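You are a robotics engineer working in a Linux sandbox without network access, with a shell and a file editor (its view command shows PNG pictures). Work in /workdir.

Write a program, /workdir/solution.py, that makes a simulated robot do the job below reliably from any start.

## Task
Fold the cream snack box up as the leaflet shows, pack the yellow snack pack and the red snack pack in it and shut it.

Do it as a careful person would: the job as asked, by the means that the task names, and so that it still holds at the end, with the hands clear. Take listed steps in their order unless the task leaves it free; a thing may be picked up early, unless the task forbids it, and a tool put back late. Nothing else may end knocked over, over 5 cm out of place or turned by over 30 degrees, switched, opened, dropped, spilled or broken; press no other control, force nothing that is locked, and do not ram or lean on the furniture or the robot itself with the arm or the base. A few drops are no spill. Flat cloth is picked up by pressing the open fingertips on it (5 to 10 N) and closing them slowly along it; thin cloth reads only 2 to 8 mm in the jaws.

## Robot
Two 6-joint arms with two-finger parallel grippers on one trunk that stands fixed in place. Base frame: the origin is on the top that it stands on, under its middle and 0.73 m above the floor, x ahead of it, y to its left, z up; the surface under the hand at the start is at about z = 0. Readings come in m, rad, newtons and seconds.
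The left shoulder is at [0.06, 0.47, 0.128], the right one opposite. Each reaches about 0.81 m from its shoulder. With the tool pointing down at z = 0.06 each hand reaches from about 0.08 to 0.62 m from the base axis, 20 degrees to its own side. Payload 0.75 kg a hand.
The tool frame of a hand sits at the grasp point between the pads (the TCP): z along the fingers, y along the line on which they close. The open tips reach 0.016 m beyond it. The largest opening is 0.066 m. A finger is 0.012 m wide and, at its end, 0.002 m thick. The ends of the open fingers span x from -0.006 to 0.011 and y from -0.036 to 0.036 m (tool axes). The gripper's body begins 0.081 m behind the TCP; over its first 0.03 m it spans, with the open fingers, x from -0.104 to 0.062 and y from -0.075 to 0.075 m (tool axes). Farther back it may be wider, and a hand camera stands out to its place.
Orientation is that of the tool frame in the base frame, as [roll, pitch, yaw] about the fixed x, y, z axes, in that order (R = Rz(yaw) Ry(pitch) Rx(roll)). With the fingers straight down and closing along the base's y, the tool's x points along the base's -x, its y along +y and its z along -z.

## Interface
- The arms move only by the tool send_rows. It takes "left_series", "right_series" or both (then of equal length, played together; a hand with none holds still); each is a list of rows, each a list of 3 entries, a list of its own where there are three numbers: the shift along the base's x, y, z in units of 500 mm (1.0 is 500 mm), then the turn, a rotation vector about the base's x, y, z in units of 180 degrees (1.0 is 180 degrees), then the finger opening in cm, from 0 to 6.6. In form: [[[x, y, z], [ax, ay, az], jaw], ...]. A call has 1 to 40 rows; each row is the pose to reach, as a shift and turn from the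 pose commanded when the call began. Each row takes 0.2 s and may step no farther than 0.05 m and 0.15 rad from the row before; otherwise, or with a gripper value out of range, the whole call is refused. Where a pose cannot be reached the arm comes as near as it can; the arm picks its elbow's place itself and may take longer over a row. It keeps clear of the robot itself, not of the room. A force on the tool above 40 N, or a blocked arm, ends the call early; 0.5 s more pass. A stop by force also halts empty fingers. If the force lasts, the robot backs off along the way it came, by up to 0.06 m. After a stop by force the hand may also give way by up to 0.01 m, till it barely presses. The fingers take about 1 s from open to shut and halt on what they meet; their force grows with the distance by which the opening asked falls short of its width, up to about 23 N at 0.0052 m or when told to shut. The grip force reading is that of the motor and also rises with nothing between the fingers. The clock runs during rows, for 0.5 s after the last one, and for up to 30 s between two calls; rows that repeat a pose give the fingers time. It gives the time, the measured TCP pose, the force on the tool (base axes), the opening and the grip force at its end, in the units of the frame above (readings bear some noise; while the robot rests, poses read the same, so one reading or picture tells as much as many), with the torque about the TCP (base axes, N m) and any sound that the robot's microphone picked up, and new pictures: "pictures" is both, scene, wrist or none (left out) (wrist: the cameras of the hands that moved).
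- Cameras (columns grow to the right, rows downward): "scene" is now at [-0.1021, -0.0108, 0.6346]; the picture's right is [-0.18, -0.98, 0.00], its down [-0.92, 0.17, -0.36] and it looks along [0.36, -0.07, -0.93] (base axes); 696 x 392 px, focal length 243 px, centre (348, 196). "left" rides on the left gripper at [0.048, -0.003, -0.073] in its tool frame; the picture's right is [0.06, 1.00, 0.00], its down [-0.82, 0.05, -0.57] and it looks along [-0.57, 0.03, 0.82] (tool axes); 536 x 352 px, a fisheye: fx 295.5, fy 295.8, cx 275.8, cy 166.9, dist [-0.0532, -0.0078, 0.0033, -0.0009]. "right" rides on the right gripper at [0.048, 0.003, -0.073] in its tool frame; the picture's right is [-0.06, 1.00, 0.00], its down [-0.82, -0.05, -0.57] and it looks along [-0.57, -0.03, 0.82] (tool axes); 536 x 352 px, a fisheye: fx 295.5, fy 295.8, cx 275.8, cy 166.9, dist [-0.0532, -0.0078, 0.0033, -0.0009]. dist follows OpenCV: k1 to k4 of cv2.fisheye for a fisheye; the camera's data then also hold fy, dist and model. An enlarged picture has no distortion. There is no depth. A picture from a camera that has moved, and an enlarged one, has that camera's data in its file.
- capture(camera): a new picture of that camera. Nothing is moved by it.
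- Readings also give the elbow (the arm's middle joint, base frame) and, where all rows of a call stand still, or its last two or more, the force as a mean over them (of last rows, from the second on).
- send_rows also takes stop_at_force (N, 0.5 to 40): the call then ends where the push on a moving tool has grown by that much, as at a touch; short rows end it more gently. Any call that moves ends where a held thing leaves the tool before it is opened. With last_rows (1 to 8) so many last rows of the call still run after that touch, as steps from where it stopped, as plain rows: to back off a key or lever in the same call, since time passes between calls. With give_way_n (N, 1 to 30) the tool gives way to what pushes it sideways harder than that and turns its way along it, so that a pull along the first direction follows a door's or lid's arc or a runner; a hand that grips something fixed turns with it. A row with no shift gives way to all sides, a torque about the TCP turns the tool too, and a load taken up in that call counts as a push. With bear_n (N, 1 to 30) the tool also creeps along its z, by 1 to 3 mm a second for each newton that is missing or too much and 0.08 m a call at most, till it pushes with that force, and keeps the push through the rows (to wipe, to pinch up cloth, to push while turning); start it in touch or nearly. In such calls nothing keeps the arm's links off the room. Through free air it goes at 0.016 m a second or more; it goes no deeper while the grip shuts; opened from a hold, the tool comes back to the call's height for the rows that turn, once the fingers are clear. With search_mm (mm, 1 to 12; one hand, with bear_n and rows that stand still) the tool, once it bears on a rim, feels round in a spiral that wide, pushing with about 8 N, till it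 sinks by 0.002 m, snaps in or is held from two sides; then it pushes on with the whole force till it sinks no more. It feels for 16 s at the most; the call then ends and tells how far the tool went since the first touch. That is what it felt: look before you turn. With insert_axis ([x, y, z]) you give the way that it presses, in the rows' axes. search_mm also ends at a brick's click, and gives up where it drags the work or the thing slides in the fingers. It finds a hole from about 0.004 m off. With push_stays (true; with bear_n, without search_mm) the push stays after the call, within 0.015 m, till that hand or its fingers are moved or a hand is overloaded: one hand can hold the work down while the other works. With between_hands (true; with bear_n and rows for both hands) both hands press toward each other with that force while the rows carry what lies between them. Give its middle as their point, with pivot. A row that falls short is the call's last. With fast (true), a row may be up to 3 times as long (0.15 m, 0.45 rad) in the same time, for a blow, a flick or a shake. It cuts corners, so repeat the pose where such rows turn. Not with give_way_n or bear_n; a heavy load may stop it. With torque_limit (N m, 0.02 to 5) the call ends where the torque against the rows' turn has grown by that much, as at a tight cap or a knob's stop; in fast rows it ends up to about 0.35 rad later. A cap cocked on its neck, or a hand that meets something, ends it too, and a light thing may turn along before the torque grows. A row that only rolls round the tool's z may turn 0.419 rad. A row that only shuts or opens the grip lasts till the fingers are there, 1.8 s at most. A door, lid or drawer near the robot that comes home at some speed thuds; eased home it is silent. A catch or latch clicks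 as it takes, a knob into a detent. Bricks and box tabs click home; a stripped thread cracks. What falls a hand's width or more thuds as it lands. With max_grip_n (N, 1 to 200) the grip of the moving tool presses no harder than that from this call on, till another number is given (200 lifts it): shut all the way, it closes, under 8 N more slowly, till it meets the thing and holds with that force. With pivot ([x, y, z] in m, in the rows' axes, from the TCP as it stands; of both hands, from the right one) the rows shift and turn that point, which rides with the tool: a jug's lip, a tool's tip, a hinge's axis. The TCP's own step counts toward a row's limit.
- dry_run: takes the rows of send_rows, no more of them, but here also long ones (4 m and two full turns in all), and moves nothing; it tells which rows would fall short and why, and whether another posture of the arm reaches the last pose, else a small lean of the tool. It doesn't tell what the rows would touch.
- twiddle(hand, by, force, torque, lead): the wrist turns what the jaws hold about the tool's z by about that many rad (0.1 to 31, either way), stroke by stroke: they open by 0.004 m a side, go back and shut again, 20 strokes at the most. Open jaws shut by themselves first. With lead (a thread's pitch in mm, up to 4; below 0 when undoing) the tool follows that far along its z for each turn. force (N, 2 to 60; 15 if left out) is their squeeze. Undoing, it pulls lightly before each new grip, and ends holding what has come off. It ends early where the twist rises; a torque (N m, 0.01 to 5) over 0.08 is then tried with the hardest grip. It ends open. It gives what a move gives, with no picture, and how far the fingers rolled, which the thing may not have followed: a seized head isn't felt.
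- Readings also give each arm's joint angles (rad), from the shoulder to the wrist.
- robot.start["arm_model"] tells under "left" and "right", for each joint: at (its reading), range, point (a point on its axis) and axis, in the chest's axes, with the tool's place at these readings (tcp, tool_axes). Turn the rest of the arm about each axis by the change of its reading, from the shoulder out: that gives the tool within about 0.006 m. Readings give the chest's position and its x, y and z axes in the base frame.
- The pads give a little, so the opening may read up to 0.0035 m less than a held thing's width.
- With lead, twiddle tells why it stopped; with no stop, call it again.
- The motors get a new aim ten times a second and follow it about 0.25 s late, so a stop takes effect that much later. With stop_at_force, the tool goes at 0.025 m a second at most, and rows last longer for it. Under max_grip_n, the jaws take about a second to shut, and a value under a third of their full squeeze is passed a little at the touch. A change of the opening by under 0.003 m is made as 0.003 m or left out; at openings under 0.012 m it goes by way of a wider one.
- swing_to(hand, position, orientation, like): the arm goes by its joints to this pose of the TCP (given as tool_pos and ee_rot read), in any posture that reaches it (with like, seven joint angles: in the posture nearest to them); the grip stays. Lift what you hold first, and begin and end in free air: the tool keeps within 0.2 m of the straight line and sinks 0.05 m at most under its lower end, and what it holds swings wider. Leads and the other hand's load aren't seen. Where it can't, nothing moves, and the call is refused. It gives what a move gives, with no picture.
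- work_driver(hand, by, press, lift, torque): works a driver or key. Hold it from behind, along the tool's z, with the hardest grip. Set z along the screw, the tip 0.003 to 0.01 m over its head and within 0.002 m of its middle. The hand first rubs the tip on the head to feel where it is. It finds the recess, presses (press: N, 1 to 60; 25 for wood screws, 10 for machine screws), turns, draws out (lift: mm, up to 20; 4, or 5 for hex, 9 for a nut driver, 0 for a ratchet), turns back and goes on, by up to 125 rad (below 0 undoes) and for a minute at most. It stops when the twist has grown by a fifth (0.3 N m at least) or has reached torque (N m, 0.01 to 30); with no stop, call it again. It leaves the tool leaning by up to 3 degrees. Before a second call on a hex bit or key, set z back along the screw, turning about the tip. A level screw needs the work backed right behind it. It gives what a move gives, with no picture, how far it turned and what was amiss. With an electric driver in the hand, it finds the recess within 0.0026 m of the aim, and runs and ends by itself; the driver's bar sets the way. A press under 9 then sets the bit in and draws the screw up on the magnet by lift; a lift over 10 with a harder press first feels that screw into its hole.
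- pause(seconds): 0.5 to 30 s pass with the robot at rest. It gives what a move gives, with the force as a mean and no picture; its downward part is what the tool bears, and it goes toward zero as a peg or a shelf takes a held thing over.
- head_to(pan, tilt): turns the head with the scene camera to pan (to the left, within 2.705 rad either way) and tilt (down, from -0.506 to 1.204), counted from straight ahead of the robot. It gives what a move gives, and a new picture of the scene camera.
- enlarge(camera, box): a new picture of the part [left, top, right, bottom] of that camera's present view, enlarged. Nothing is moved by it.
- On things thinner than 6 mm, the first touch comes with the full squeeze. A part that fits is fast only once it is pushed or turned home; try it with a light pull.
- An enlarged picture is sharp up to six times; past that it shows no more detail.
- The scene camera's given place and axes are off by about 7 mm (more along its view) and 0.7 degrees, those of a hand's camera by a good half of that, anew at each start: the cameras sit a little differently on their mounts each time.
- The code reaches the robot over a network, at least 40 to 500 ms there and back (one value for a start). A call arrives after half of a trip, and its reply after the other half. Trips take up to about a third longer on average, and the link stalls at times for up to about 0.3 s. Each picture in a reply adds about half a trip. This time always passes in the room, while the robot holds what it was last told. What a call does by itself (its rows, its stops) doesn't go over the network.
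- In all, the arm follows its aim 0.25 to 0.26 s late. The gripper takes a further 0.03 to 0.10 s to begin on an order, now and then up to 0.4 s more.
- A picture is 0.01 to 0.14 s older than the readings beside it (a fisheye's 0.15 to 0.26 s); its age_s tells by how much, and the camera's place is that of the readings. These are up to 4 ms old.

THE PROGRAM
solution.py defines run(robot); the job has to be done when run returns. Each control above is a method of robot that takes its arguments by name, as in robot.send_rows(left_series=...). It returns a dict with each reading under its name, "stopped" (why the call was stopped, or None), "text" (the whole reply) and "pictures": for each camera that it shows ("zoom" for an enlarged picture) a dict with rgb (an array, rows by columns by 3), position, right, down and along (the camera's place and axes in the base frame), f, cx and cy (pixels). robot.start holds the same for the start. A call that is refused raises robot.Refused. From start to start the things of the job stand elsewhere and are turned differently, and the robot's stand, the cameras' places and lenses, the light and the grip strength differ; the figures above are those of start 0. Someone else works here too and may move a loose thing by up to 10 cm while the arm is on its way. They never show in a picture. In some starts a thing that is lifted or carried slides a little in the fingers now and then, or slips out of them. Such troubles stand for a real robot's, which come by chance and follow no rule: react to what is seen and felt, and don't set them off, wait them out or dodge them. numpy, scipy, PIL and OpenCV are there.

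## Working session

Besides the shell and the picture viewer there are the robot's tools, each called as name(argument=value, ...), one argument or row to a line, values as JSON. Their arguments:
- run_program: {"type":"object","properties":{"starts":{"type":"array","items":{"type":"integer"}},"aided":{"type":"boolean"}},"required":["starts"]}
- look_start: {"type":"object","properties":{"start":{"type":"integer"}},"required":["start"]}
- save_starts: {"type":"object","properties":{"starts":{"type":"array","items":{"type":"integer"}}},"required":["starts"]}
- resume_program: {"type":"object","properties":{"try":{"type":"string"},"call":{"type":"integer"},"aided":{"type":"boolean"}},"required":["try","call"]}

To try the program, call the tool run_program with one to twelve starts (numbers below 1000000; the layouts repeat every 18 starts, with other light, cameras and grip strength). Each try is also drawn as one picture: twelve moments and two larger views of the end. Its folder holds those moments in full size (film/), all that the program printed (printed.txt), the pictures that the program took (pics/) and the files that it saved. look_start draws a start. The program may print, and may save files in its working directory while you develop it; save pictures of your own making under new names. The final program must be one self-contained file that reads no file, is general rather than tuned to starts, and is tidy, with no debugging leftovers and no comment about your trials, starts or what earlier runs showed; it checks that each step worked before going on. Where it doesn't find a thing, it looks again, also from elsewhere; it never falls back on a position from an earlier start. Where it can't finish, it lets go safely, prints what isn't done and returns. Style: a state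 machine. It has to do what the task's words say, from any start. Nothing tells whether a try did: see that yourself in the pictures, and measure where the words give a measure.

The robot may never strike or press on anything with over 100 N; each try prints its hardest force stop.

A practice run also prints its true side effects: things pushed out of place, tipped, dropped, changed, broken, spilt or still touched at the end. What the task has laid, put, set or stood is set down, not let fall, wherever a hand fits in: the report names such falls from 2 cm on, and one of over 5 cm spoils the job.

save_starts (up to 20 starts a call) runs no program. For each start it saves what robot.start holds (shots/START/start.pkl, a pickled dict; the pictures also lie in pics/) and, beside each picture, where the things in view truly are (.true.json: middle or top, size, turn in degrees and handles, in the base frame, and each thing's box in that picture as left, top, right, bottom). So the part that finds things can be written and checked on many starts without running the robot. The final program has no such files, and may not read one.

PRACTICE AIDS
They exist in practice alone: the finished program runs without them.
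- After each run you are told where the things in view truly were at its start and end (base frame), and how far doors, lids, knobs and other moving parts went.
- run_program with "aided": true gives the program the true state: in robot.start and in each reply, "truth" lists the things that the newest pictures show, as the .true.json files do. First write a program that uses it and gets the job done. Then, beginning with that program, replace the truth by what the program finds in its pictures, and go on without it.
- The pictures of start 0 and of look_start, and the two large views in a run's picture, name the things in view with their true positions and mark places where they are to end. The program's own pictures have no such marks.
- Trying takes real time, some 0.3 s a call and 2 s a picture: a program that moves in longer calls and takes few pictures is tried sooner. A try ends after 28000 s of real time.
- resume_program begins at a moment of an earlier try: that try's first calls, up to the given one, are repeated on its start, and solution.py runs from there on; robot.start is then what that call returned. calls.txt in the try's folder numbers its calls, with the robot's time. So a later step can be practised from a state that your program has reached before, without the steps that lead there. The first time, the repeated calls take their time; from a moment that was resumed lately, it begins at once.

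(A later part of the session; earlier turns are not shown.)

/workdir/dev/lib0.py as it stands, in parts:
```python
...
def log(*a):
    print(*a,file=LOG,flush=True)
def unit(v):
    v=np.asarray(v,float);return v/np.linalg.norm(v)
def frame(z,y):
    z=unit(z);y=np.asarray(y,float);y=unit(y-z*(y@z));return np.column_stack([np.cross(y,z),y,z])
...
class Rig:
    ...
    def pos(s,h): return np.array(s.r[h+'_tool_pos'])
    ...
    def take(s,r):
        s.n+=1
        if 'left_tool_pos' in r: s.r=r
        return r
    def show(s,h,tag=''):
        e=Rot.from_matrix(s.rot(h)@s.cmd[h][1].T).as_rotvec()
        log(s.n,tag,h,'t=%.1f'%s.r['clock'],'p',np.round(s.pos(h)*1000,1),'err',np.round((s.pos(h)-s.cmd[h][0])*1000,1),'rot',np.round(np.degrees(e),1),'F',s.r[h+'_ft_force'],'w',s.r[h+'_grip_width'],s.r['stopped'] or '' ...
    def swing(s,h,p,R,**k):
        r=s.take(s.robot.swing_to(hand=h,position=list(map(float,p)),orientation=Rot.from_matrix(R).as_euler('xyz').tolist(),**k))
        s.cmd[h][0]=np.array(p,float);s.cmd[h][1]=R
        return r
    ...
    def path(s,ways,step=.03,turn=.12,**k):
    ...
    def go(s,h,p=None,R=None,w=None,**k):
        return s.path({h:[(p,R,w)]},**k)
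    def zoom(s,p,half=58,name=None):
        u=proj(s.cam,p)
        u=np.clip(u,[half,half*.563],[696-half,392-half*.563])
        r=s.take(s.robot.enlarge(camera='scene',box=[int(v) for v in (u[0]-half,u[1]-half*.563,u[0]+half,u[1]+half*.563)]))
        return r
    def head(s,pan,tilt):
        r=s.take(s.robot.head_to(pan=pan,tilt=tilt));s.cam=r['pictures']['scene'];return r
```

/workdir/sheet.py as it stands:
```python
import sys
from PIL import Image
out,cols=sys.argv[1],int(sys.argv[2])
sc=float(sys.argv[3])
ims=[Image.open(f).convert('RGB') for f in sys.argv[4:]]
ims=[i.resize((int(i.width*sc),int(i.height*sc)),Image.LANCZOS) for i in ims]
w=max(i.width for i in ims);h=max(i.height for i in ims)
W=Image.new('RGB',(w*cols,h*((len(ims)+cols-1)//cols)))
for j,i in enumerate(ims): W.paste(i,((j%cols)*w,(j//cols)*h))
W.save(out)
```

```bash
cd /workdir; R=runs/005_start6; grep -v '^left\|^chest\|^head' $R/log.txt | cut -c1-600; ls $R/pics | grep png | tr '\n' ' '; python3 sheet.py pics/a.png 2 1 $(ls $R/pics/*zoom.png | head -6)
```

```text
[0.2077 0.0005 0.4962]
clock: 3.5
right_tool_pos: [0.3145, -0.1611, 0.236]
right_ee_rot: [-3.128, -0.011, -3.136]
right_ft_force: [0.7, 0.8, 0.7]
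right_wrist_torque: [-0.04, 0.04, -0.01]
right_grip_width: 0.066
right_gripper_force: 0.0
right_joint angles: [0.883, 0.154, 0.0, 1.351, 0.0, 1.656, 0.876]
right_elbow: [0.1259, -0.3889, 0.415]
2  right t=6.6 p [214.1  69.9 472.4] err [  6.4   9.4 -23.8] rot [-2.5  1.  -0.1] F [-1.4, 0.2, -0.9] w 0.066 
clock: 6.6
right_tool_pos: [0.2141, 0.0699, 0.4724]
right_ee_rot: [-1.625, 0.615, -0.031]
right_ft_force: [-1.4, 0.2, -0.9]
right_wrist_torque: [0.03, 0.01, -0.05]
right_grip_width: 0.066
right_gripper_force: 0.0
right_joint angles: [1.147, 0.066, 0.0, 1.311, -2.059, -0.485, 1.136]
right_elbow: [0.0929, -0.3979, 0.4231]
5  right t=8.6 p [213.2  69.3 473.6] err [  5.5   8.8 -22.6] rot [-2.6  1.4 -0.2] F [0.3, 1.2, -0.9] w 0.066 
clock: 8.6
right_tool_pos: [0.2132, 0.0693, 0.4736]
right_ee_rot: [-1.648, -0.946, 0.061]
right_ft_force: [0.3, 1.2, -0.9]
right_wrist_torque: [-0.03, 0.02, 0.06]
right_grip_width: 0.066
right_gripper_force: 0.1
right_joint angles: [1.147, 0.063, 0.0, 1.311, -2.068, -0.483, -0.419]
right_elbow: [0.0919, -0.3979, 0.424]
8  right t=10.7 p [213.1  68.7 476.4] err [  5.4   8.2 -19.8] rot [-2.   1.3 -0.3] F [1.6, 3.0, 0.1] w 0.066 
clock: 10.7
right_tool_pos: [0.2131, 0.0687, 0.4764]
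right_ee_rot: [1.614, -0.622, 3.113]
right_ft_force: [1.6, 3.0, 0.1]
right_wrist_torque: [-0.02, 0.03, 0.03]
right_grip_width: 0.066
right_gripper_force: 0.0
right_joint angles: [1.148, 0.061, 0.0, 1.309, -2.054, -0.48, -2.002]
right_elbow: [0.092, -0.3992, 0.424]
clock: 12.4
right_tool_pos: [0.2123, 0.0688, 0.4754]
right_ee_rot: [1.621, -0.612, 3.114]
right_ft_force: [-0.4, 0.0, -1.1]
right_mean force: [0.29, 0.01, -1.12]
right_wrist_torque: [0.01, -0.02, -0.02]
right_grip_width: 0.0
right_gripper_force: 18.1
right_joint angles: [1.148, 0.061, 0.0, 1.309, -2.065, -0.487, -2.002]
right_elbow: [0.092, -0.3992, 0.424]
right joints allow a turn about the tool's z of: [5.061, -1.047]
13  right t=13.1 p [212.2  68.7 475.7] err [  4.5   8.2 -20.5] rot [-2.3  0.7 -0.1] F [-0.4, -0.5, -0.5] w 0.0 
{'stopped': None, 'text': 'right hand would fall short: row 2 (row 2: the arm is stretched; short by 0.917 m and 0.0 rad; no clear posture reaches the last pose from here)', 'right hand would fall short': 'row 2 (row 2: the arm is stretched; short by 0.917 m and 0.0 rad; no clear posture reaches the last pose from here)', 'pictures': {}}
/workdir/runs/005_start6 True
000_left.png 000_right.png 000_scene.png 001_scene.png 005_zoom.png 006_zoom.png 008_zoom.png 009_zoom.png 011_zoom.png 012_zoom.png 015_right.png 015_scene.png 016_zoom.png 
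```

View /workdir/pics/a.png

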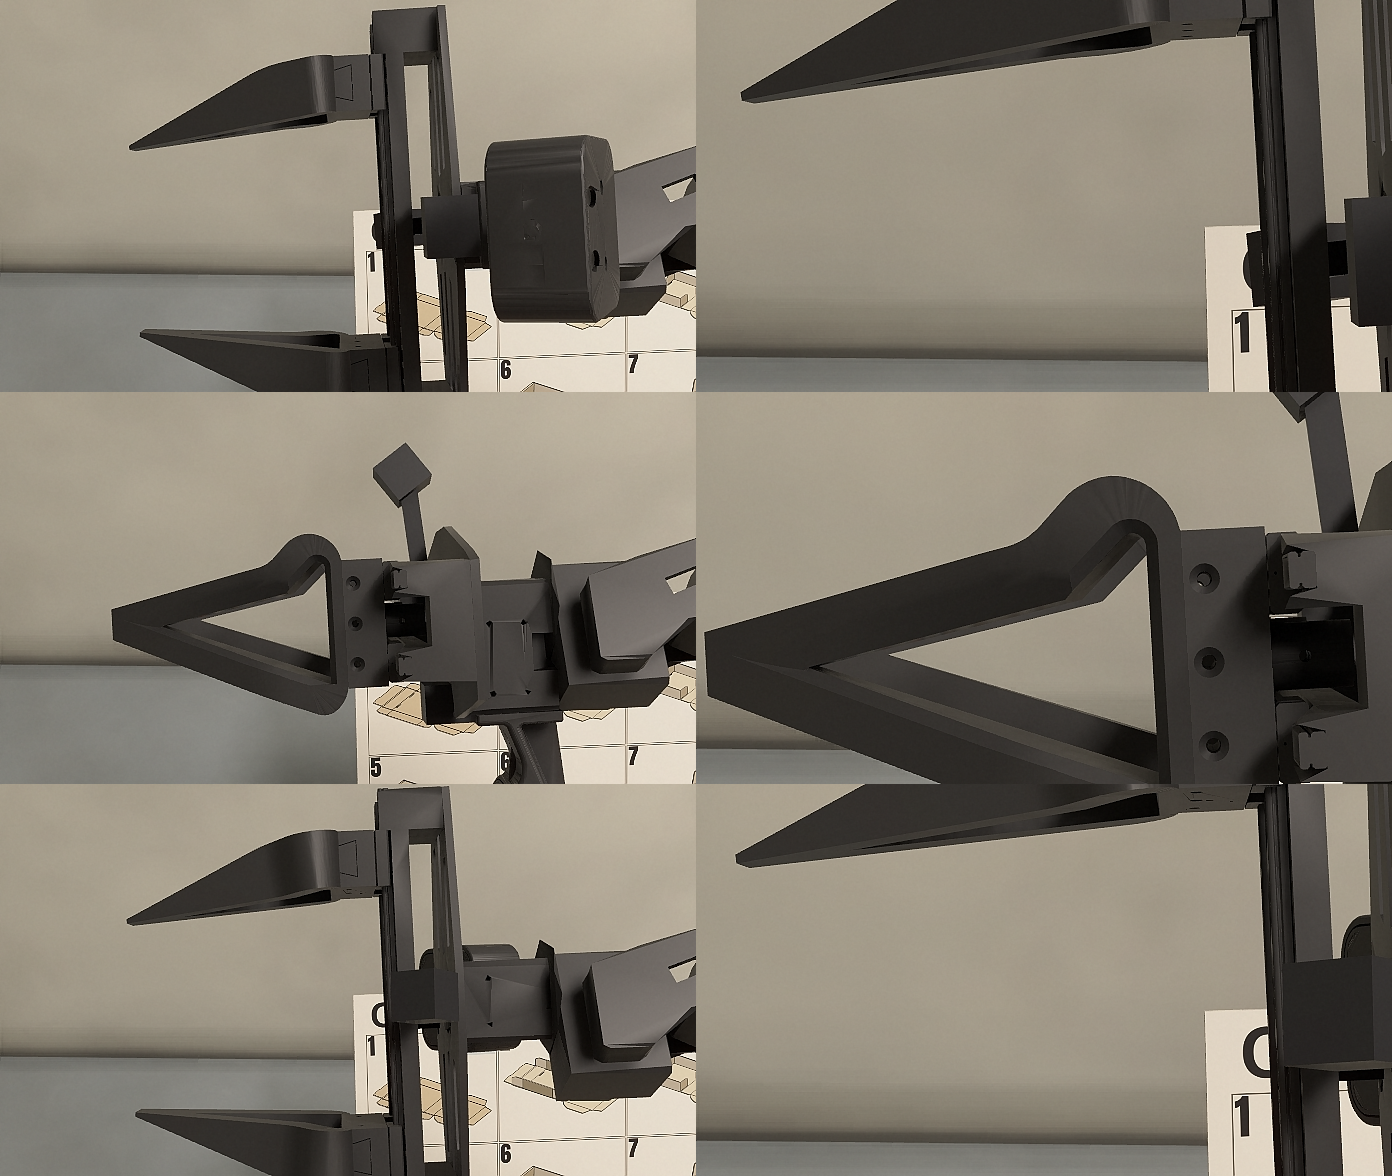

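```bash
cd /workdir; R=runs/005_start6; python3 sheet.py pics/a.png 2 1 $R/pics/015_scene.png $R/pics/016_zoom.png $R/pics/015_right.png $R/pics/000_right.png; cat $R/pics/00[58]_zoom.json $R/pics/011_zoom.json; cat $R/calls.txt | cut -c1-200; pip list 2>/dev/null | head -40; which gcc g++ cc
```

```text
{"position": [-0.0648, 0.0001, 0.6823], "right": [0.0015, -1.0, 0.0], "down": [-0.5637, -0.0008, -0.826], "along": [0.826, 0.0012, -0.5637], "f": 933.7, "cx": 348.0, "cy": 197.4, "age_s": 0.027}{"position": [-0.0648, 0.0001, 0.6823], "right": [0.0015, -1.0, 0.0], "down": [-0.5637, -0.0008, -0.826], "along": [0.826, 0.0012, -0.5637], "f": 933.7, "cx": 348.0, "cy": 197.4, "age_s": 0.027}{"position": [-0.0648, 0.0001, 0.6823], "right": [0.0015, -1.0, 0.0], "down": [-0.5637, -0.0008, -0.826], "along": [0.826, 0.0012, -0.5637], "f": 933.7, "cx": 348.0, "cy": 197.4, "age_s": 0.028}1 1.4 s head_to
2 3.5 s swing_to
3 6.6 s swing_to
4 6.6 s enlarge
5 6.7 s enlarge
6 8.6 s swing_to
7 8.7 s enlarge
8 8.7 s enlarge
9 10.7 s swing_to
10 10.7 s enlarge
11 10.8 s enlarge
12 12.4 s send_rows
13 13.1 s send_rows
14 13.2 s enlarge
15 13.3 s dry_runwhich: no gcc in (/usr/local/sbin:/usr/local/bin:/usr/sbin:/usr/bin:/sbin:/bin)
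which: no g++ in (/usr/local/sbin:/usr/local/bin:/usr/sbin:/usr/bin:/sbin:/bin)
which: no cc in (/usr/local/sbin:/usr/local/bin:/usr/sbin:/usr/bin:/sbin:/bin)
```

View /workdir/pics/a.png

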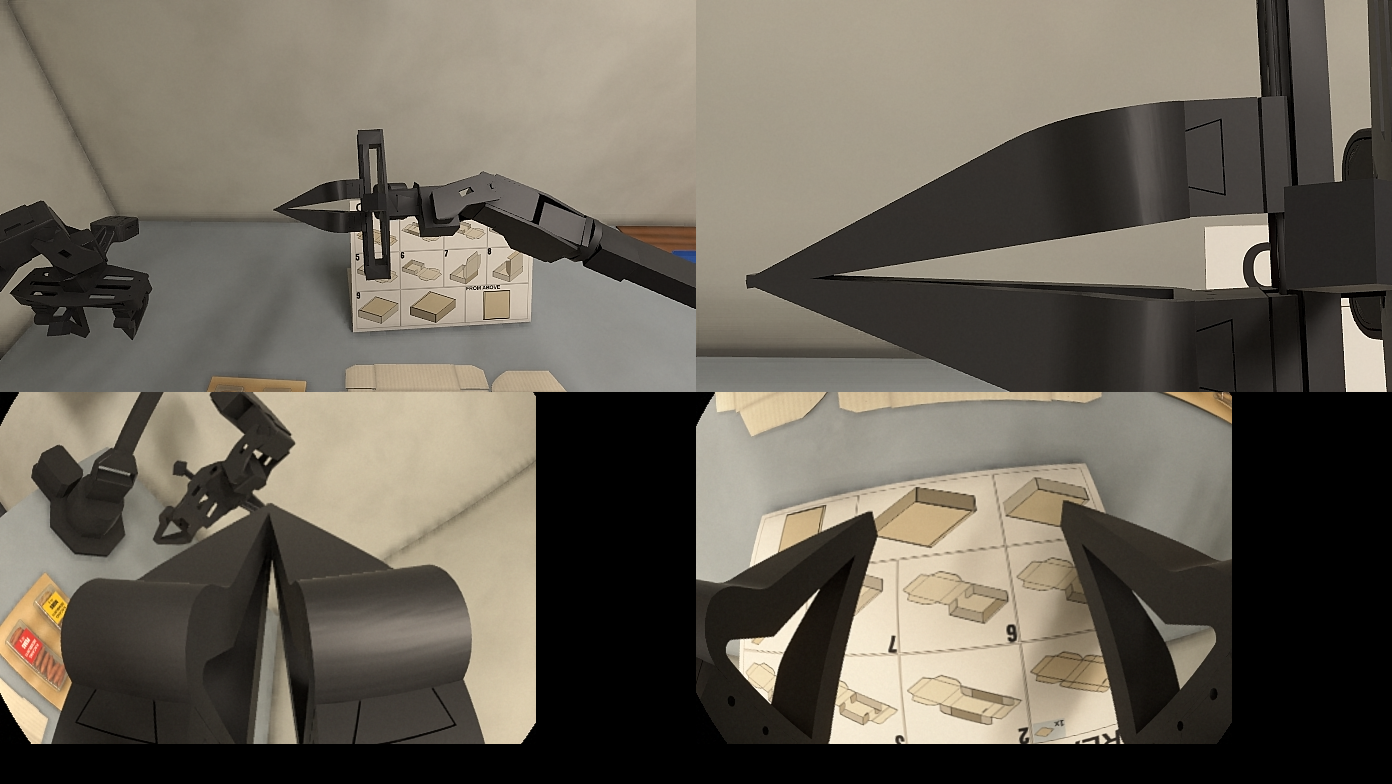

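```bash
cd /workdir; cat >> dev/lib0.py <<'E'
    def settle(s,h,p,R,n=2,**k):
        for i in range(n):
            s.go(h,s.cmd[h][0]+(p-s.pos(h)),R@s.rot(h).T@s.cmd[h][1],**k)
    def wz(s,h,p,half=60):
        c=s.take(s.robot.capture(camera=h))['pictures'][h]
        u=fproj(c,p)
        u=np.clip(u,[half,half*.66],[536-half,352-half*.66])
        return s.take(s.robot.enlarge(camera=h,box=[int(v) for v in (u[0]-half,u[1]-half*.66,u[0]+half,u[1]+half*.66)]))
def fproj(c,p):
    d=np.array(p)-c['position'];x,y,z=d@c['right'],d@c['down'],d@c['along']
    r=np.hypot(x,y);t=np.arctan2(r,z);k=c['dist'];td=t*(1+k[0]*t**2+k[1]*t**4+k[2]*t**6+k[3]*t**8)
    return np.array([c['cx']+c['f']*td*x/r,c['cy']+c['fy']*td*y/r])
def angles(r):
    t=r.get('truth') or []
    o={x['name'][16:]:x['now'] for x in t if 'now' in x and abs(x['now'])>.4}
    b=[(x['centre'],x['yaw'],x['tilt']) for x in t if x['name']=='cream snack box']
    return o,b
def rot(axis,deg): return Rot.from_rotvec(unit(axis)*np.radians(deg)).as_matrix()
E
cat > dev/e2.py <<'E'
def run(robot):
    g=Rig(robot)
    g.head(0,1.2)
    RL=frame([0,-1,-.75],[-1,0,0])
    if RL[2,0]<0: RL=frame([0,-1,-.75],[1,0,0])
    RL=frame([0,-1,-.25],RL[:,1])
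    g.go('left',[.27,.1,.25])
    g.swing('left',[.27,.03,.10],RL);g.show('left')
    R=frame([0,0,-1],[1,0,0])
    log(R)
    g.go('right',[.254,-.17,.15]);g.go('right',R=R)
    p=np.array([.254,-.17,.05])
    g.go('right',p);g.show('right');g.settle('right',p,R);g.show('right')
    g.wz('left',[.254,-.17,.02],100)
    g.take(robot.capture(camera='right'))
    for i in range(12):
        g.go('right',g.cmd['right'][0]+[0,0,-.004]);g.show('right')
    log(angles(g.wz('left',[.254,-.17,.02],100)))
    g.take(robot.capture(camera='right'))
    g.zoom([.254,-.17,0],80)
E
cat dev/lib0.py dev/e2.py > solution.py
```

```text
(no output)
```

run_program(
  starts=[6],
  aided=true,
)

```text
start 6: the program ran to its end; ended at 23 s after 27 calls; force stops 1, the hardest at 42 N; side effects: order box is still touched; picture: runs/006_start6/film.png
truly, at the start (base frame, m): cream snack box middle [0.135, -0.14, 0.002], turned -180.0 degrees; yellow snack pack middle [0.164, 0.227, 0.02], turned -94.0 degrees; cream snack box inside top [0.135, -0.142, 0.003], turned -180.0 degrees; red snack pack middle [0.16, 0.133, 0.02], turned -90.0 degrees; box leaflet middle [0.461, -0.215, 0.133], turned -86.0 degrees; cream snack box left side middle [0.255, -0.139, 0.002], turned to 0.0 degrees (shut 90.0, open 0.0); cream snack box left back ear middle [0.255, -0.251, 0.002], turned to 0.0 degrees (shut 90.0, open 0.0); cream snack box left front ear middle [0.254, -0.027, 0.002], turned to -0.0 degrees (shut 90.0, open 0.0); small board middle [0.162, 0.18, 0.005], turned -92.0 degrees; cream snack box back wall middle [0.135, -0.252, 0.002], turned to -0.0 degrees (shut 90.0, open 0.0); cream snack box front wall middle [0.135, -0.028, 0.002], turned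 to -0.0 degrees (shut 90.0, open 0.0); cream snack box inner wall middle [0.134, 0.03, 0.002], turned to -0.0 degrees (shut 90.0, open 0.0); cream snack box left lid wing middle [0.245, -0.362, 0.002], turned to 0.0 degrees (shut 90.0, open 0.0); cream snack box wall top middle [0.135, 0.001, 0.002], turned to -0.0 degrees (shut 90.0, open 0.0); cream snack box lid middle [0.136, -0.359, 0.002], turned to 0.0 degrees (shut 90.0, open 0.0); cream snack box right side middle [0.015, -0.14, 0.002], turned to 0.0 degrees (shut 90.0, open 0.0)
truly, at the end (base frame, m): cream snack box middle [0.135, -0.139, 0.002], turned -180.0 degrees; yellow snack pack middle [0.164, 0.227, 0.02], turned -94.0 degrees; cream snack box inside top [0.135, -0.141, 0.003], turned -180.0 degrees; red snack pack middle [0.16, 0.133, 0.02], turned -90.0 degrees; cream snack box left side middle [0.255, -0.139, 0.002], turned to 0.2 degrees (shut 90.0, open 0.0); cream snack box left back ear middle [0.255, -0.251, 0.002], turned to 0.3 degrees (shut 90.0, open 0.0); cream snack box left front ear middle [0.254, -0.026, 0.002], turned to -0.0 degrees (shut 90.0, open 0.0); cream snack box back wall middle [0.136, -0.252, 0.002], turned to 0.1 degrees (shut 90.0, open 0.0); cream snack box inner wall middle [0.135, 0.03, 0.002], turned to -0.0 degrees (shut 90.0, open 0.0); cream snack box wall top middle [0.135, 0.002, 0.002], turned to -0.0 degrees (shut 90.0, open 0.0); cream snack box front wall middle [0.135, -0.027, 0.002], turned to 0.0 degrees (shut 90.0, open 0.0); small board middle [0.162, 0.18, 0.005], turned -92.0 degrees; cream snack box left lid wing middle [0.245, -0.362, 0.002], turned to 0.0 degrees (shut 90.0, open 0.0); box leaflet middle [0.461, -0.215, 0.133], turned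 -86.0 degrees; cream snack box lid middle [0.136, -0.359, 0.002], turned to -0.1 degrees (shut 90.0, open 0.0); cream snack box right side middle [0.016, -0.14, 0.002], turned to 0.0 degrees (shut 90.0, open 0.0)
truly, parts that move: cream snack box left side turns from 90 (shut) to 0 (open) degrees: 0 at the start, 0 to 0.2 on the way, 0.2 at the end; cream snack box left back ear turns from 90 (shut) to 0 (open) degrees: 0 at the start, 0 to 0.3 on the way, 0.3 at the end; cream snack box left front ear turns from 90 (shut) to 0 (open) degrees: -0 at the start, -0 to -0 on the way, -0 at the end; cream snack box back wall turns from 90 (shut) to 0 (open) degrees: -0 at the start, -0 to 0.1 on the way, 0.1 at the end; cream snack box front wall turns from 90 (shut) to 0 (open) degrees: -0 at the start, -0 to -0 on the way, 0 at the end; cream snack box inner wall turns from 90 (shut) to 0 (open) degrees: -0 at the start, -0 to -0 on the way, -0 at the end; cream snack box left lid wing turns from 90 (shut) to 0 (open) degrees: 0 at the start, 0 to 0 on the way, 0 at the end; cream snack box wall top turns from 90 (shut) to 0 (open) degrees: -0 at the start, -0 to -0 on the way, -0 at the end
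```

```bash
cd /workdir; R=runs/006_start6; cut -c1-250 $R/log.txt; ls $R/pics | grep png | tr '\n' ' '; python3 sheet.py pics/a.png 2 1 $(ls $R/pics/*.png | tail -7 | grep -v left) 
```

```text
3  left t=5.5 p [266.4  28.6  96.4] err [-3.6 -1.4 -3.6] rot [ 0.6  0.3 -0.3] F [0.7, -0.9, 2.1] w 0.066 
[[-0.  1.  0.]
 [ 1.  0.  0.]
 [ 0.  0. -1.]]
6  right t=11.5 p [ 254.8 -170.9   55.9] err [ 0.8 -0.9  5.9] rot [-1.1 -0.8 -0.1] F [0.2, 0.4, 1.0] w 0.066 
8  right t=13.0 p [ 252.7 -170.    48.9] err [-2.   0.7  5. ] rot [-1.5 -1.   0.2] F [0.2, 0.1, 1.2] w 0.066 
12  right t=14.0 p [ 252.9 -170.1   46.2] err [-1.8  0.6  6.3] rot [-1.4 -1.1  0.1] F [0.2, 0.3, 0.5] w 0.066 
13  right t=14.7 p [ 253.1 -170.2   41.7] err [-1.6  0.5  5.8] rot [-1.4 -1.1  0.1] F [-0.1, 0.8, 1.6] w 0.066 
14  right t=15.5 p [ 253.2 -170.3   37.8] err [-1.5  0.4  5.9] rot [-1.5 -1.   0.1] F [0.3, 0.2, 0.8] w 0.066 
15  right t=16.2 p [ 253.4 -170.2   33.8] err [-1.3  0.5  5.9] rot [-1.4 -1.1  0.1] F [-0.2, 0.3, 1.1] w 0.066 
16  right t=17.0 p [ 253.3 -170.5   29.4] err [-1.4  0.2  5.5] rot [-1.3 -0.8  0.1] F [-0.6, 1.1, 0.9] w 0.066 
17  right t=17.7 p [ 253.6 -170.8   25.7] err [-1.1 -0.1  5.8] rot [-1.3 -0.8  0.2] F [0.6, 1.0, 1.7] w 0.066 
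18  right t=18.5 p [ 253.7 -170.3   21.4] err [-1.   0.4  5.5] rot [-1.3 -0.8  0.2] F [0.2, -0.2, 1.0] w 0.066 
19  right t=19.2 p [ 253.8 -170.4   17.8] err [-0.9  0.3  5.9] rot [-1.3 -0.8  0.2] F [0.1, 0.0, 1.3] w 0.066 
20  right t=20.0 p [ 253.8 -170.5   17.5] err [-0.9  0.2  9.6] rot [-1.2 -0.8  0.1] F [-0.4, -1.8, 12.9] w 0.066 
21  right t=20.7 p [ 253.8 -170.5   17.4] err [-0.9  0.2 13.5] rot [-1.  -0.8  0.2] F [-2.3, -6.4, 21.8] w 0.066 
22  right t=21.5 p [ 253.8 -170.3   17.3] err [-0.9  0.4 17.4] rot [-0.9 -0.8  0.3] F [-3.4, -8.6, 32.4] w 0.066 
23  right t=22.6 p [ 253.7 -169.9   17.4] err [-1.   0.8 21.5] rot [-0.7 -0.8  0.3] F [0.7, -0.8, 4.4] w 0.0659 stopped in row 1 (right hand): the force on the tool passed its limit at 42 N (the readings are from after the stop); the commanded pose i
({}, [([0.135, -0.139, 0.002], -180.0, 0)])
000_left.png 000_right.png 000_scene.png 001_scene.png 011_left.png 012_zoom.png 013_right.png 027_left.png 028_zoom.png 029_right.png 030_zoom.png 
```

View /workdir/pics/a.png

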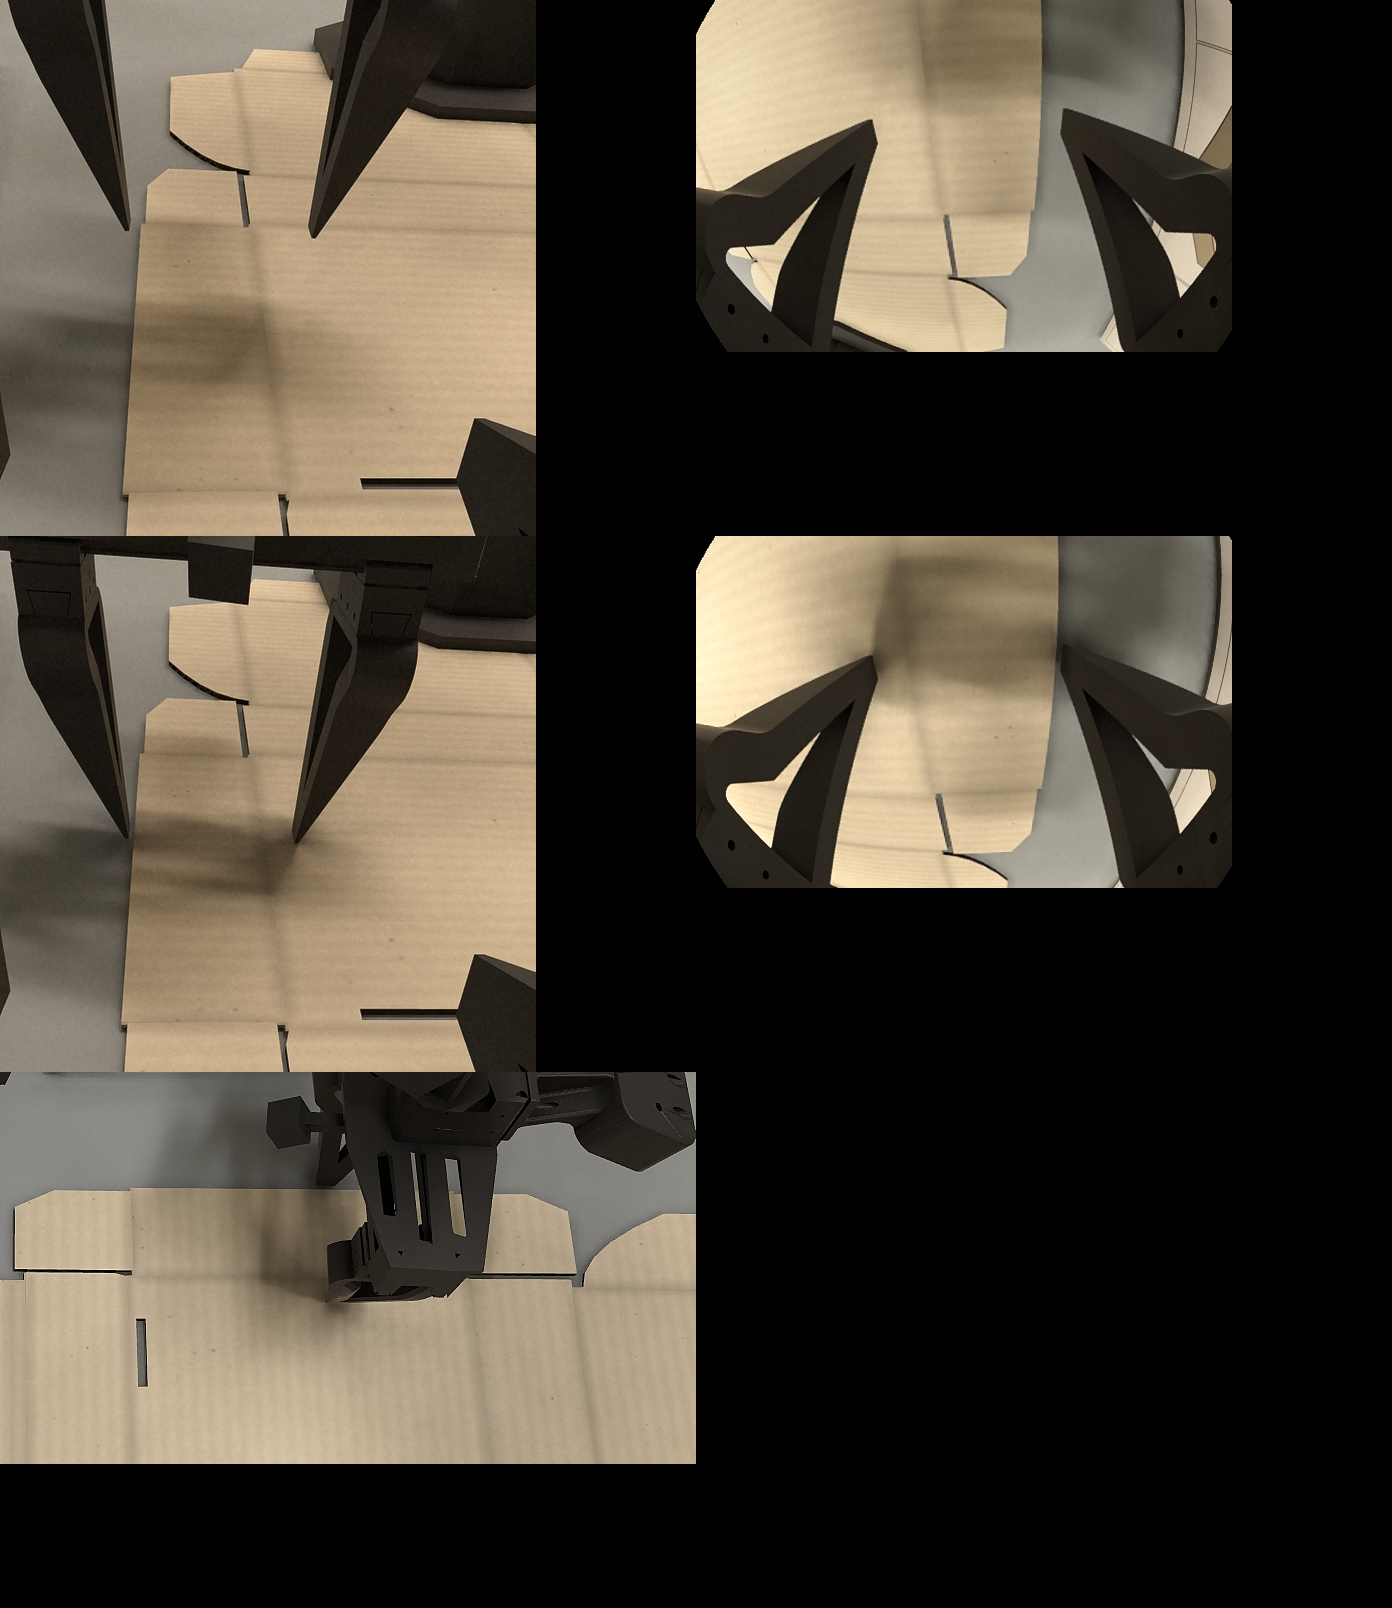

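```bash
cd /workdir; grep -o 'stopped in.*' runs/006_start6/log.txt; cat > dev/e3.py <<'E'
def run(robot):
    g=Rig(robot)
    g.head(0,1.2)
    RL=frame([0,-1,-.75],[-1,0,0])
    if RL[2,0]<0: RL=frame([0,-1,-.75],[1,0,0])
    RL=frame([0,-1,-.25],RL[:,1])
    g.go('left',[.27,.1,.25])
    g.swing('left',[.26,.03,.07],RL)
    R=rot([0,1,0],4)@frame([0,0,-1],[1,0,0])
    g.go('right',[.254,-.17,.15]);g.go('right',R=R)
    p=np.array([.256,-.17,.035])
    g.go('right',p);g.settle('right',p,R);g.show('right')
    c=g.take(robot.capture(camera='left'))['pictures']['left']
    u=fproj(c,[.254,-.17,.025]);box=[int(v) for v in (u[0]-65,u[1]-45,u[0]+65,u[1]+45)]
    def look(tag):
        g.show('right',tag)
        r=g.take(robot.enlarge(camera='left',box=box));log('     ',angles(r))
    for i in range(12):
        g.go('right',g.cmd['right'][0]+[0,0,-.003])
        if g.r['right_ft_force'][2]>8: break
    look('down')
    g.path({'right':[(None,None,0)]*2},max_grip_n=4)
    look('shut')
    w=g.r['right_grip_width']
    p0,R0,_=g.cmd['right']
    piv=p0+R0@[0,-w/2,.016]
    for a in (5,10,15,20,25,30,35,40):
        Q=rot([0,1,0],-a)
        g.go('right',piv+Q@(p0-piv),Q@R0,turn=.04)
        look(a)
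    g.go('right',w=.066);g.go('right',g.cmd['right'][0]+[0,0,.05])
    look('rel')
    g.take(robot.pause(seconds=20));look('wait')
E
cat dev/lib0.py dev/e3.py > solution.py
```

```text
stopped in row 1 (right hand): the force on the tool passed its limit at 42 N (the readings are from after the stop); the commanded pose is now the measured one
```

run_program(
  starts=[6],
  aided=true,
)

```text
start 6: the program ran to its end; ended at 59 s after 40 calls; force stops 0; side effects: none; picture: runs/007_start6/film.png
truly, at the start (base frame, m): cream snack box middle [0.135, -0.14, 0.002], turned -180.0 degrees; yellow snack pack middle [0.164, 0.227, 0.02], turned -94.0 degrees; cream snack box inside top [0.135, -0.142, 0.003], turned -180.0 degrees; red snack pack middle [0.16, 0.133, 0.02], turned -90.0 degrees; box leaflet middle [0.461, -0.215, 0.133], turned -86.0 degrees; cream snack box left side middle [0.255, -0.139, 0.002], turned to 0.0 degrees (shut 90.0, open 0.0); cream snack box left back ear middle [0.255, -0.251, 0.002], turned to 0.0 degrees (shut 90.0, open 0.0); cream snack box left front ear middle [0.254, -0.027, 0.002], turned to -0.0 degrees (shut 90.0, open 0.0); small board middle [0.162, 0.18, 0.005], turned -92.0 degrees; cream snack box back wall middle [0.135, -0.252, 0.002], turned to -0.0 degrees (shut 90.0, open 0.0); cream snack box front wall middle [0.135, -0.028, 0.002], turned to -0.0 degrees (shut 90.0, open 0.0); cream snack box inner wall middle [0.134, 0.03, 0.002], turned to -0.0 degrees (shut 90.0, open 0.0); cream snack box left lid wing middle [0.245, -0.362, 0.002], turned to 0.0 degrees (shut 90.0, open 0.0); cream snack box wall top middle [0.135, 0.001, 0.002], turned to -0.0 degrees (shut 90.0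, open 0.0); cream snack box lid middle [0.136, -0.359, 0.002], turned to 0.0 degrees (shut 90.0, open 0.0); cream snack box right side middle [0.015, -0.14, 0.002], turned to 0.0 degrees (shut 90.0, open 0.0)
truly, at the end (base frame, m): cream snack box middle [0.133, -0.139, 0.002], turned -180.0 degrees; yellow snack pack middle [0.158, 0.23, 0.02], turned -95.0 degrees; cream snack box inside top [0.133, -0.14, 0.003], turned -180.0 degrees; red snack pack middle [0.153, 0.136, 0.02], turned -91.0 degrees; cream snack box left side middle [0.253, -0.138, 0.002], turned to 0.1 degrees (shut 90.0, open 0.0); cream snack box left front ear middle [0.252, -0.026, 0.002], turned to 0.0 degrees (shut 90.0, open 0.0); cream snack box left back ear middle [0.253, -0.25, 0.002], turned to 0.0 degrees (shut 90.0, open 0.0); cream snack box wall top middle [0.133, 0.003, 0.002], turned to -0.0 degrees (shut 90.0, open 0.0); cream snack box inner wall middle [0.133, 0.031, 0.002], turned to -0.0 degrees (shut 90.0, open 0.0); cream snack box front wall middle [0.133, -0.026, 0.002], turned to 0.0 degrees (shut 90.0, open 0.0); cream snack box back wall middle [0.134, -0.251, 0.002], turned to 0.0 degrees (shut 90.0, open 0.0); small board middle [0.154, 0.184, 0.005], turned -93.0 degrees; cream snack box left lid wing middle [0.244, -0.361, 0.002], turned to 0.0 degrees (shut 90.0, open 0.0); box leaflet middle [0.461, -0.215, 0.133], turned -86.0 degrees; cream snack box lid middle [0.134, -0.358, 0.002], turned to -0.0 degrees (shut 90.0, open 0.0); cream snack box right side middle [0.014, -0.139, 0.002], turned to -0.0 degrees (shut 90.0, open 0.0)
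truly, parts that move: cream snack box left side turns from 90 (shut) to 0 (open) degrees: 0 at the start, 0 to 7.8 on the way, 0.1 at the end; cream snack box left back ear turns from 90 (shut) to 0 (open) degrees: 0 at the start, 0 to 0 on the way, 0 at the end; cream snack box left front ear turns from 90 (shut) to 0 (open) degrees: -0 at the start, -0 to -0 on the way, 0 at the end; cream snack box back wall turns from 90 (shut) to 0 (open) degrees: -0 at the start, -0 to 0.1 on the way, 0 at the end; cream snack box front wall turns from 90 (shut) to 0 (open) degrees: -0 at the start, -0 to -0 on the way, 0 at the end; cream snack box inner wall turns from 90 (shut) to 0 (open) degrees: -0 at the start, -0 to -0 on the way, -0 at the end; cream snack box left lid wing turns from 90 (shut) to 0 (open) degrees: 0 at the start, 0 to 0 on the way, 0 at the end; cream snack box wall top turns from 90 (shut) to 0 (open) degrees: -0 at the start, -0 to -0 on the way, -0 at the end
```

```bash
cd /workdir; R=runs/007_start6; cut -c1-250 $R/log.txt;  python3 sheet.py pics/a.png 4 .6 $(ls $R/pics/*zoom.png ) 
```

```text
8  right t=13.1 p [ 255.  -169.6   33.8] err [-2.1  0.9  5.1] rot [-1.5 -1.1  0.3] F [0.0, 0.4, 1.1] w 0.066 
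16 down right t=18.5 p [ 256.3 -170.3   16.8] err [-0.8  0.2  9.1] rot [-1.3 -1.1  0.3] F [-0.9, -1.5, 10.8] w 0.0654 
      ({}, [([0.135, -0.14, 0.002], -180.0, 0)])
18 shut right t=24.9 p [ 260.7 -170.3   16. ] err [3.6 0.2 8.3] rot [-0.5 -1.4 -0.4] F [3.1, 0.2, 6.8] w 0.0486 
      ({}, [([0.136, -0.14, 0.002], -180.0, 0)])
20 5 right t=26.1 p [ 260.7 -170.5   17.8] err [4.9 0.  7.9] rot [-0.7 -1.1 -0.4] F [2.7, 1.1, 8.3] w 0.0484 
      ({'left side': 4.3}, [([0.136, -0.14, 0.002], -180.0, 0)])
22 10 right t=27.4 p [ 260.2 -170.5   19.8] err [5.9 0.  7.9] rot [-0.8 -1.1 -0.6] F [3.3, 0.4, 9.4] w 0.0485 
      ({'left side': 7.8}, [([0.136, -0.14, 0.002], -180.0, 0)])
24 15 right t=29.5 p [ 251.6 -169.4   18.8] err [-1.1  1.1  4.9] rot [-0.9  2.1 -0.1] F [-0.1, -0.2, 1.1] w 0.0206 stopped in row 2 (right hand): the held thing left the tool; the commanded pose is now the measured one
      ({}, [([0.14, -0.139, 0.002], 180.0, 0)])
26 20 right t=30.8 p [ 252.1 -169.5   17.9] err [1.2 1.  2.3] rot [-1.3  2.5 -0.1] F [1.4, 3.0, -1.3] w 0.0 
      ({}, [([0.141, -0.139, 0.002], 180.0, 0)])
28 25 right t=32.0 p [ 250.  -168.8   20.8] err [1.1 1.7 3.6] rot [-1.1  2.3 -0.2] F [1.0, 1.8, 0.1] w 0.0 
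      ({}, [([0.141, -0.139, 0.002], 180.0, 0)])
30 30 right t=33.2 p [ 251.4 -169.2   22.3] err [4.6 1.3 3.6] rot [-1.3  6.2  0. ] F [0.8, 1.9, -0.6] w 0.0 
      ({}, [([0.141, -0.139, 0.002], 180.0, 0)])
32 35 right t=34.3 p [ 252.8 -169.2   24.3] err [8.2 1.3 4.4] rot [-1.3 10.6  0.4] F [1.2, 2.1, -0.1] w 0.0 
      ({}, [([0.141, -0.139, 0.002], 180.0, 0)])
34 40 right t=35.3 p [ 253.6 -170.1   24.6] err [11.3  0.4  3.6] rot [-1.5 15.3  0.7] F [1.4, 1.2, -0.7] w 0.0 
      ({}, [([0.141, -0.139, 0.002], 180.0, 0)])
37 rel right t=37.9 p [ 252.7 -173.2   70.7] err [10.4 -2.7 -0.3] rot [-1.9 15.2  0.2] F [-0.4, -0.5, -2.4] w 0.066 
      ({}, [([0.133, -0.139, 0.002], -180.0, 0)])
39 wait right t=58.5 p [ 252.8 -170.6   74.7] err [10.5 -0.1  3.7] rot [-1.5 15.   0.4] F [0.5, 0.4, -0.7] w 0.066 
      ({}, [([0.133, -0.139, 0.002], -180.0, 0)])
```

View /workdir/pics/a.png

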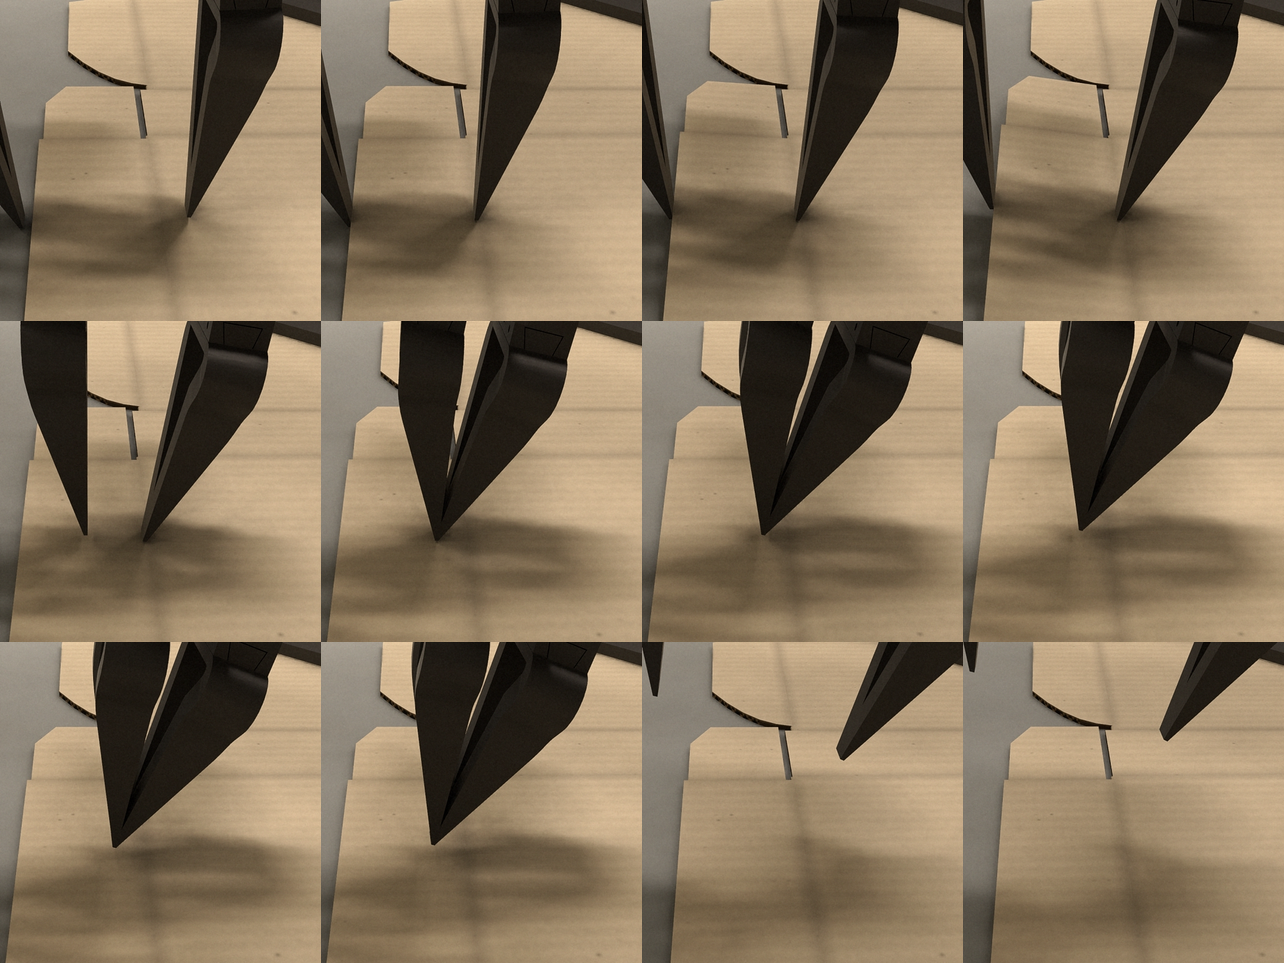

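```bash
cd /workdir; cat > dev/kin.py <<'E'
import numpy as np,pickle
from scipy.spatial.transform import Rotation as Rot
np.set_printoptions(precision=4,suppress=True,linewidth=200)
for i in (0,4,5):
  d=pickle.load(open(f'shots/{i}/start.pkl','rb'))
  for h in ('left','right'):
    m=d['arm_model'][h]
    # go back to zero angles
    pts=np.array(m['point']+[m['tcp']]);ax=np.array(m['axis']+list(np.array(m['tool_axes'])))
    for j in (0,1,3,4,5,6):
        Q=Rot.from_rotvec(-m['at'][j]*ax[j]/np.linalg.norm(ax[j])).as_matrix()
        pts[j+1:]=(pts[j+1:]-pts[j])@Q.T+pts[j];ax[j+1:]=ax[j+1:]@Q.T
    if i==0 or h=='left': print(i,h,pts.tolist() if 0 else np.round(pts,4).tolist(),np.round(ax,3).tolist(),d['chest position'])
E
python3 dev/kin.py
```

```text
0 left [[0.06, 0.47, -0.048], [0.06, 0.47, 0.0], [0.06, 0.47, 0.0], [0.1196, 0.47, 0.3], [0.1195, 0.47, 0.5], [0.1195, 0.47, 0.6], [0.1196, 0.47, 0.7048], [0.1194, 0.47, 0.7997]] [[0.0, 0.0, -1.0], [0.0, 1.0, 0.0], [0.0, 0.0, 0.0], [0.0, 1.0, -0.0], [0.0, 0.0, -1.0], [0.0, 1.0, 0.0], [0.0, 0.0, -1.0], [1.0, -0.001, 0.001], [0.001, 1.0, 0.0], [-0.001, -0.0, 1.0]] [0.0001, 0.0, 0.1279]
0 right [[0.06, -0.47, -0.048], [0.06, -0.47, 0.0], [0.06, -0.47, 0.0], [0.1195, -0.4701, 0.3], [0.1195, -0.47, 0.5], [0.1194, -0.47, 0.6], [0.1194, -0.47, 0.7048], [0.1194, -0.47, 0.7998]] [[0.0, 0.0, 1.0], [0.0, 1.0, 0.0], [0.0, 0.0, 0.0], [0.0, 1.0, -0.0], [0.0, 0.0, 1.0], [-0.0, 1.0, -0.0], [0.0, -0.0, 1.0], [1.0, 0.001, 0.001], [-0.001, 1.0, -0.0], [-0.001, -0.0, 1.0]] [0.0001, 0.0, 0.1279]
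4 left [[0.06, 0.47, -0.048], [0.06, 0.47, 0.0], [0.06, 0.47, 0.0], [0.1196, 0.47, 0.3], [0.1196, 0.47, 0.5], [0.1196, 0.47, 0.6], [0.1196, 0.47, 0.7048], [0.1196, 0.4701, 0.7998]] [[0.0, 0.0, -1.0], [-0.0, 1.0, 0.0], [0.0, 0.0, 0.0], [-0.0, 1.0, -0.0], [0.0, 0.0, -1.0], [0.0, 1.0, -0.0], [0.0, -0.0, -1.0], [1.0, -0.001, 0.001], [0.001, 1.0, -0.0], [-0.001, 0.0, 1.0]] [-0.0, -0.0001, 0.1281]
5 left [[0.06, 0.47, -0.048], [0.06, 0.47, 0.0], [0.06, 0.47, 0.0], [0.1196, 0.4701, 0.3], [0.1196, 0.4699, 0.5], [0.1197, 0.47, 0.6], [0.1196, 0.47, 0.7047], [0.1196, 0.4701, 0.7997]] [[0.0, 0.0, -1.0], [-0.0, 1.0, 0.0], [0.0, 0.0, 0.0], [-0.0, 1.0, 0.0], [-0.0, -0.0, -1.0], [0.0, 1.0, -0.0], [-0.0, 0.0, -1.0], [1.0, -0.001, 0.001], [0.001, 1.0, -0.0], [-0.001, -0.0, 1.0]] [0.0001, -0.0001, 0.128]
```

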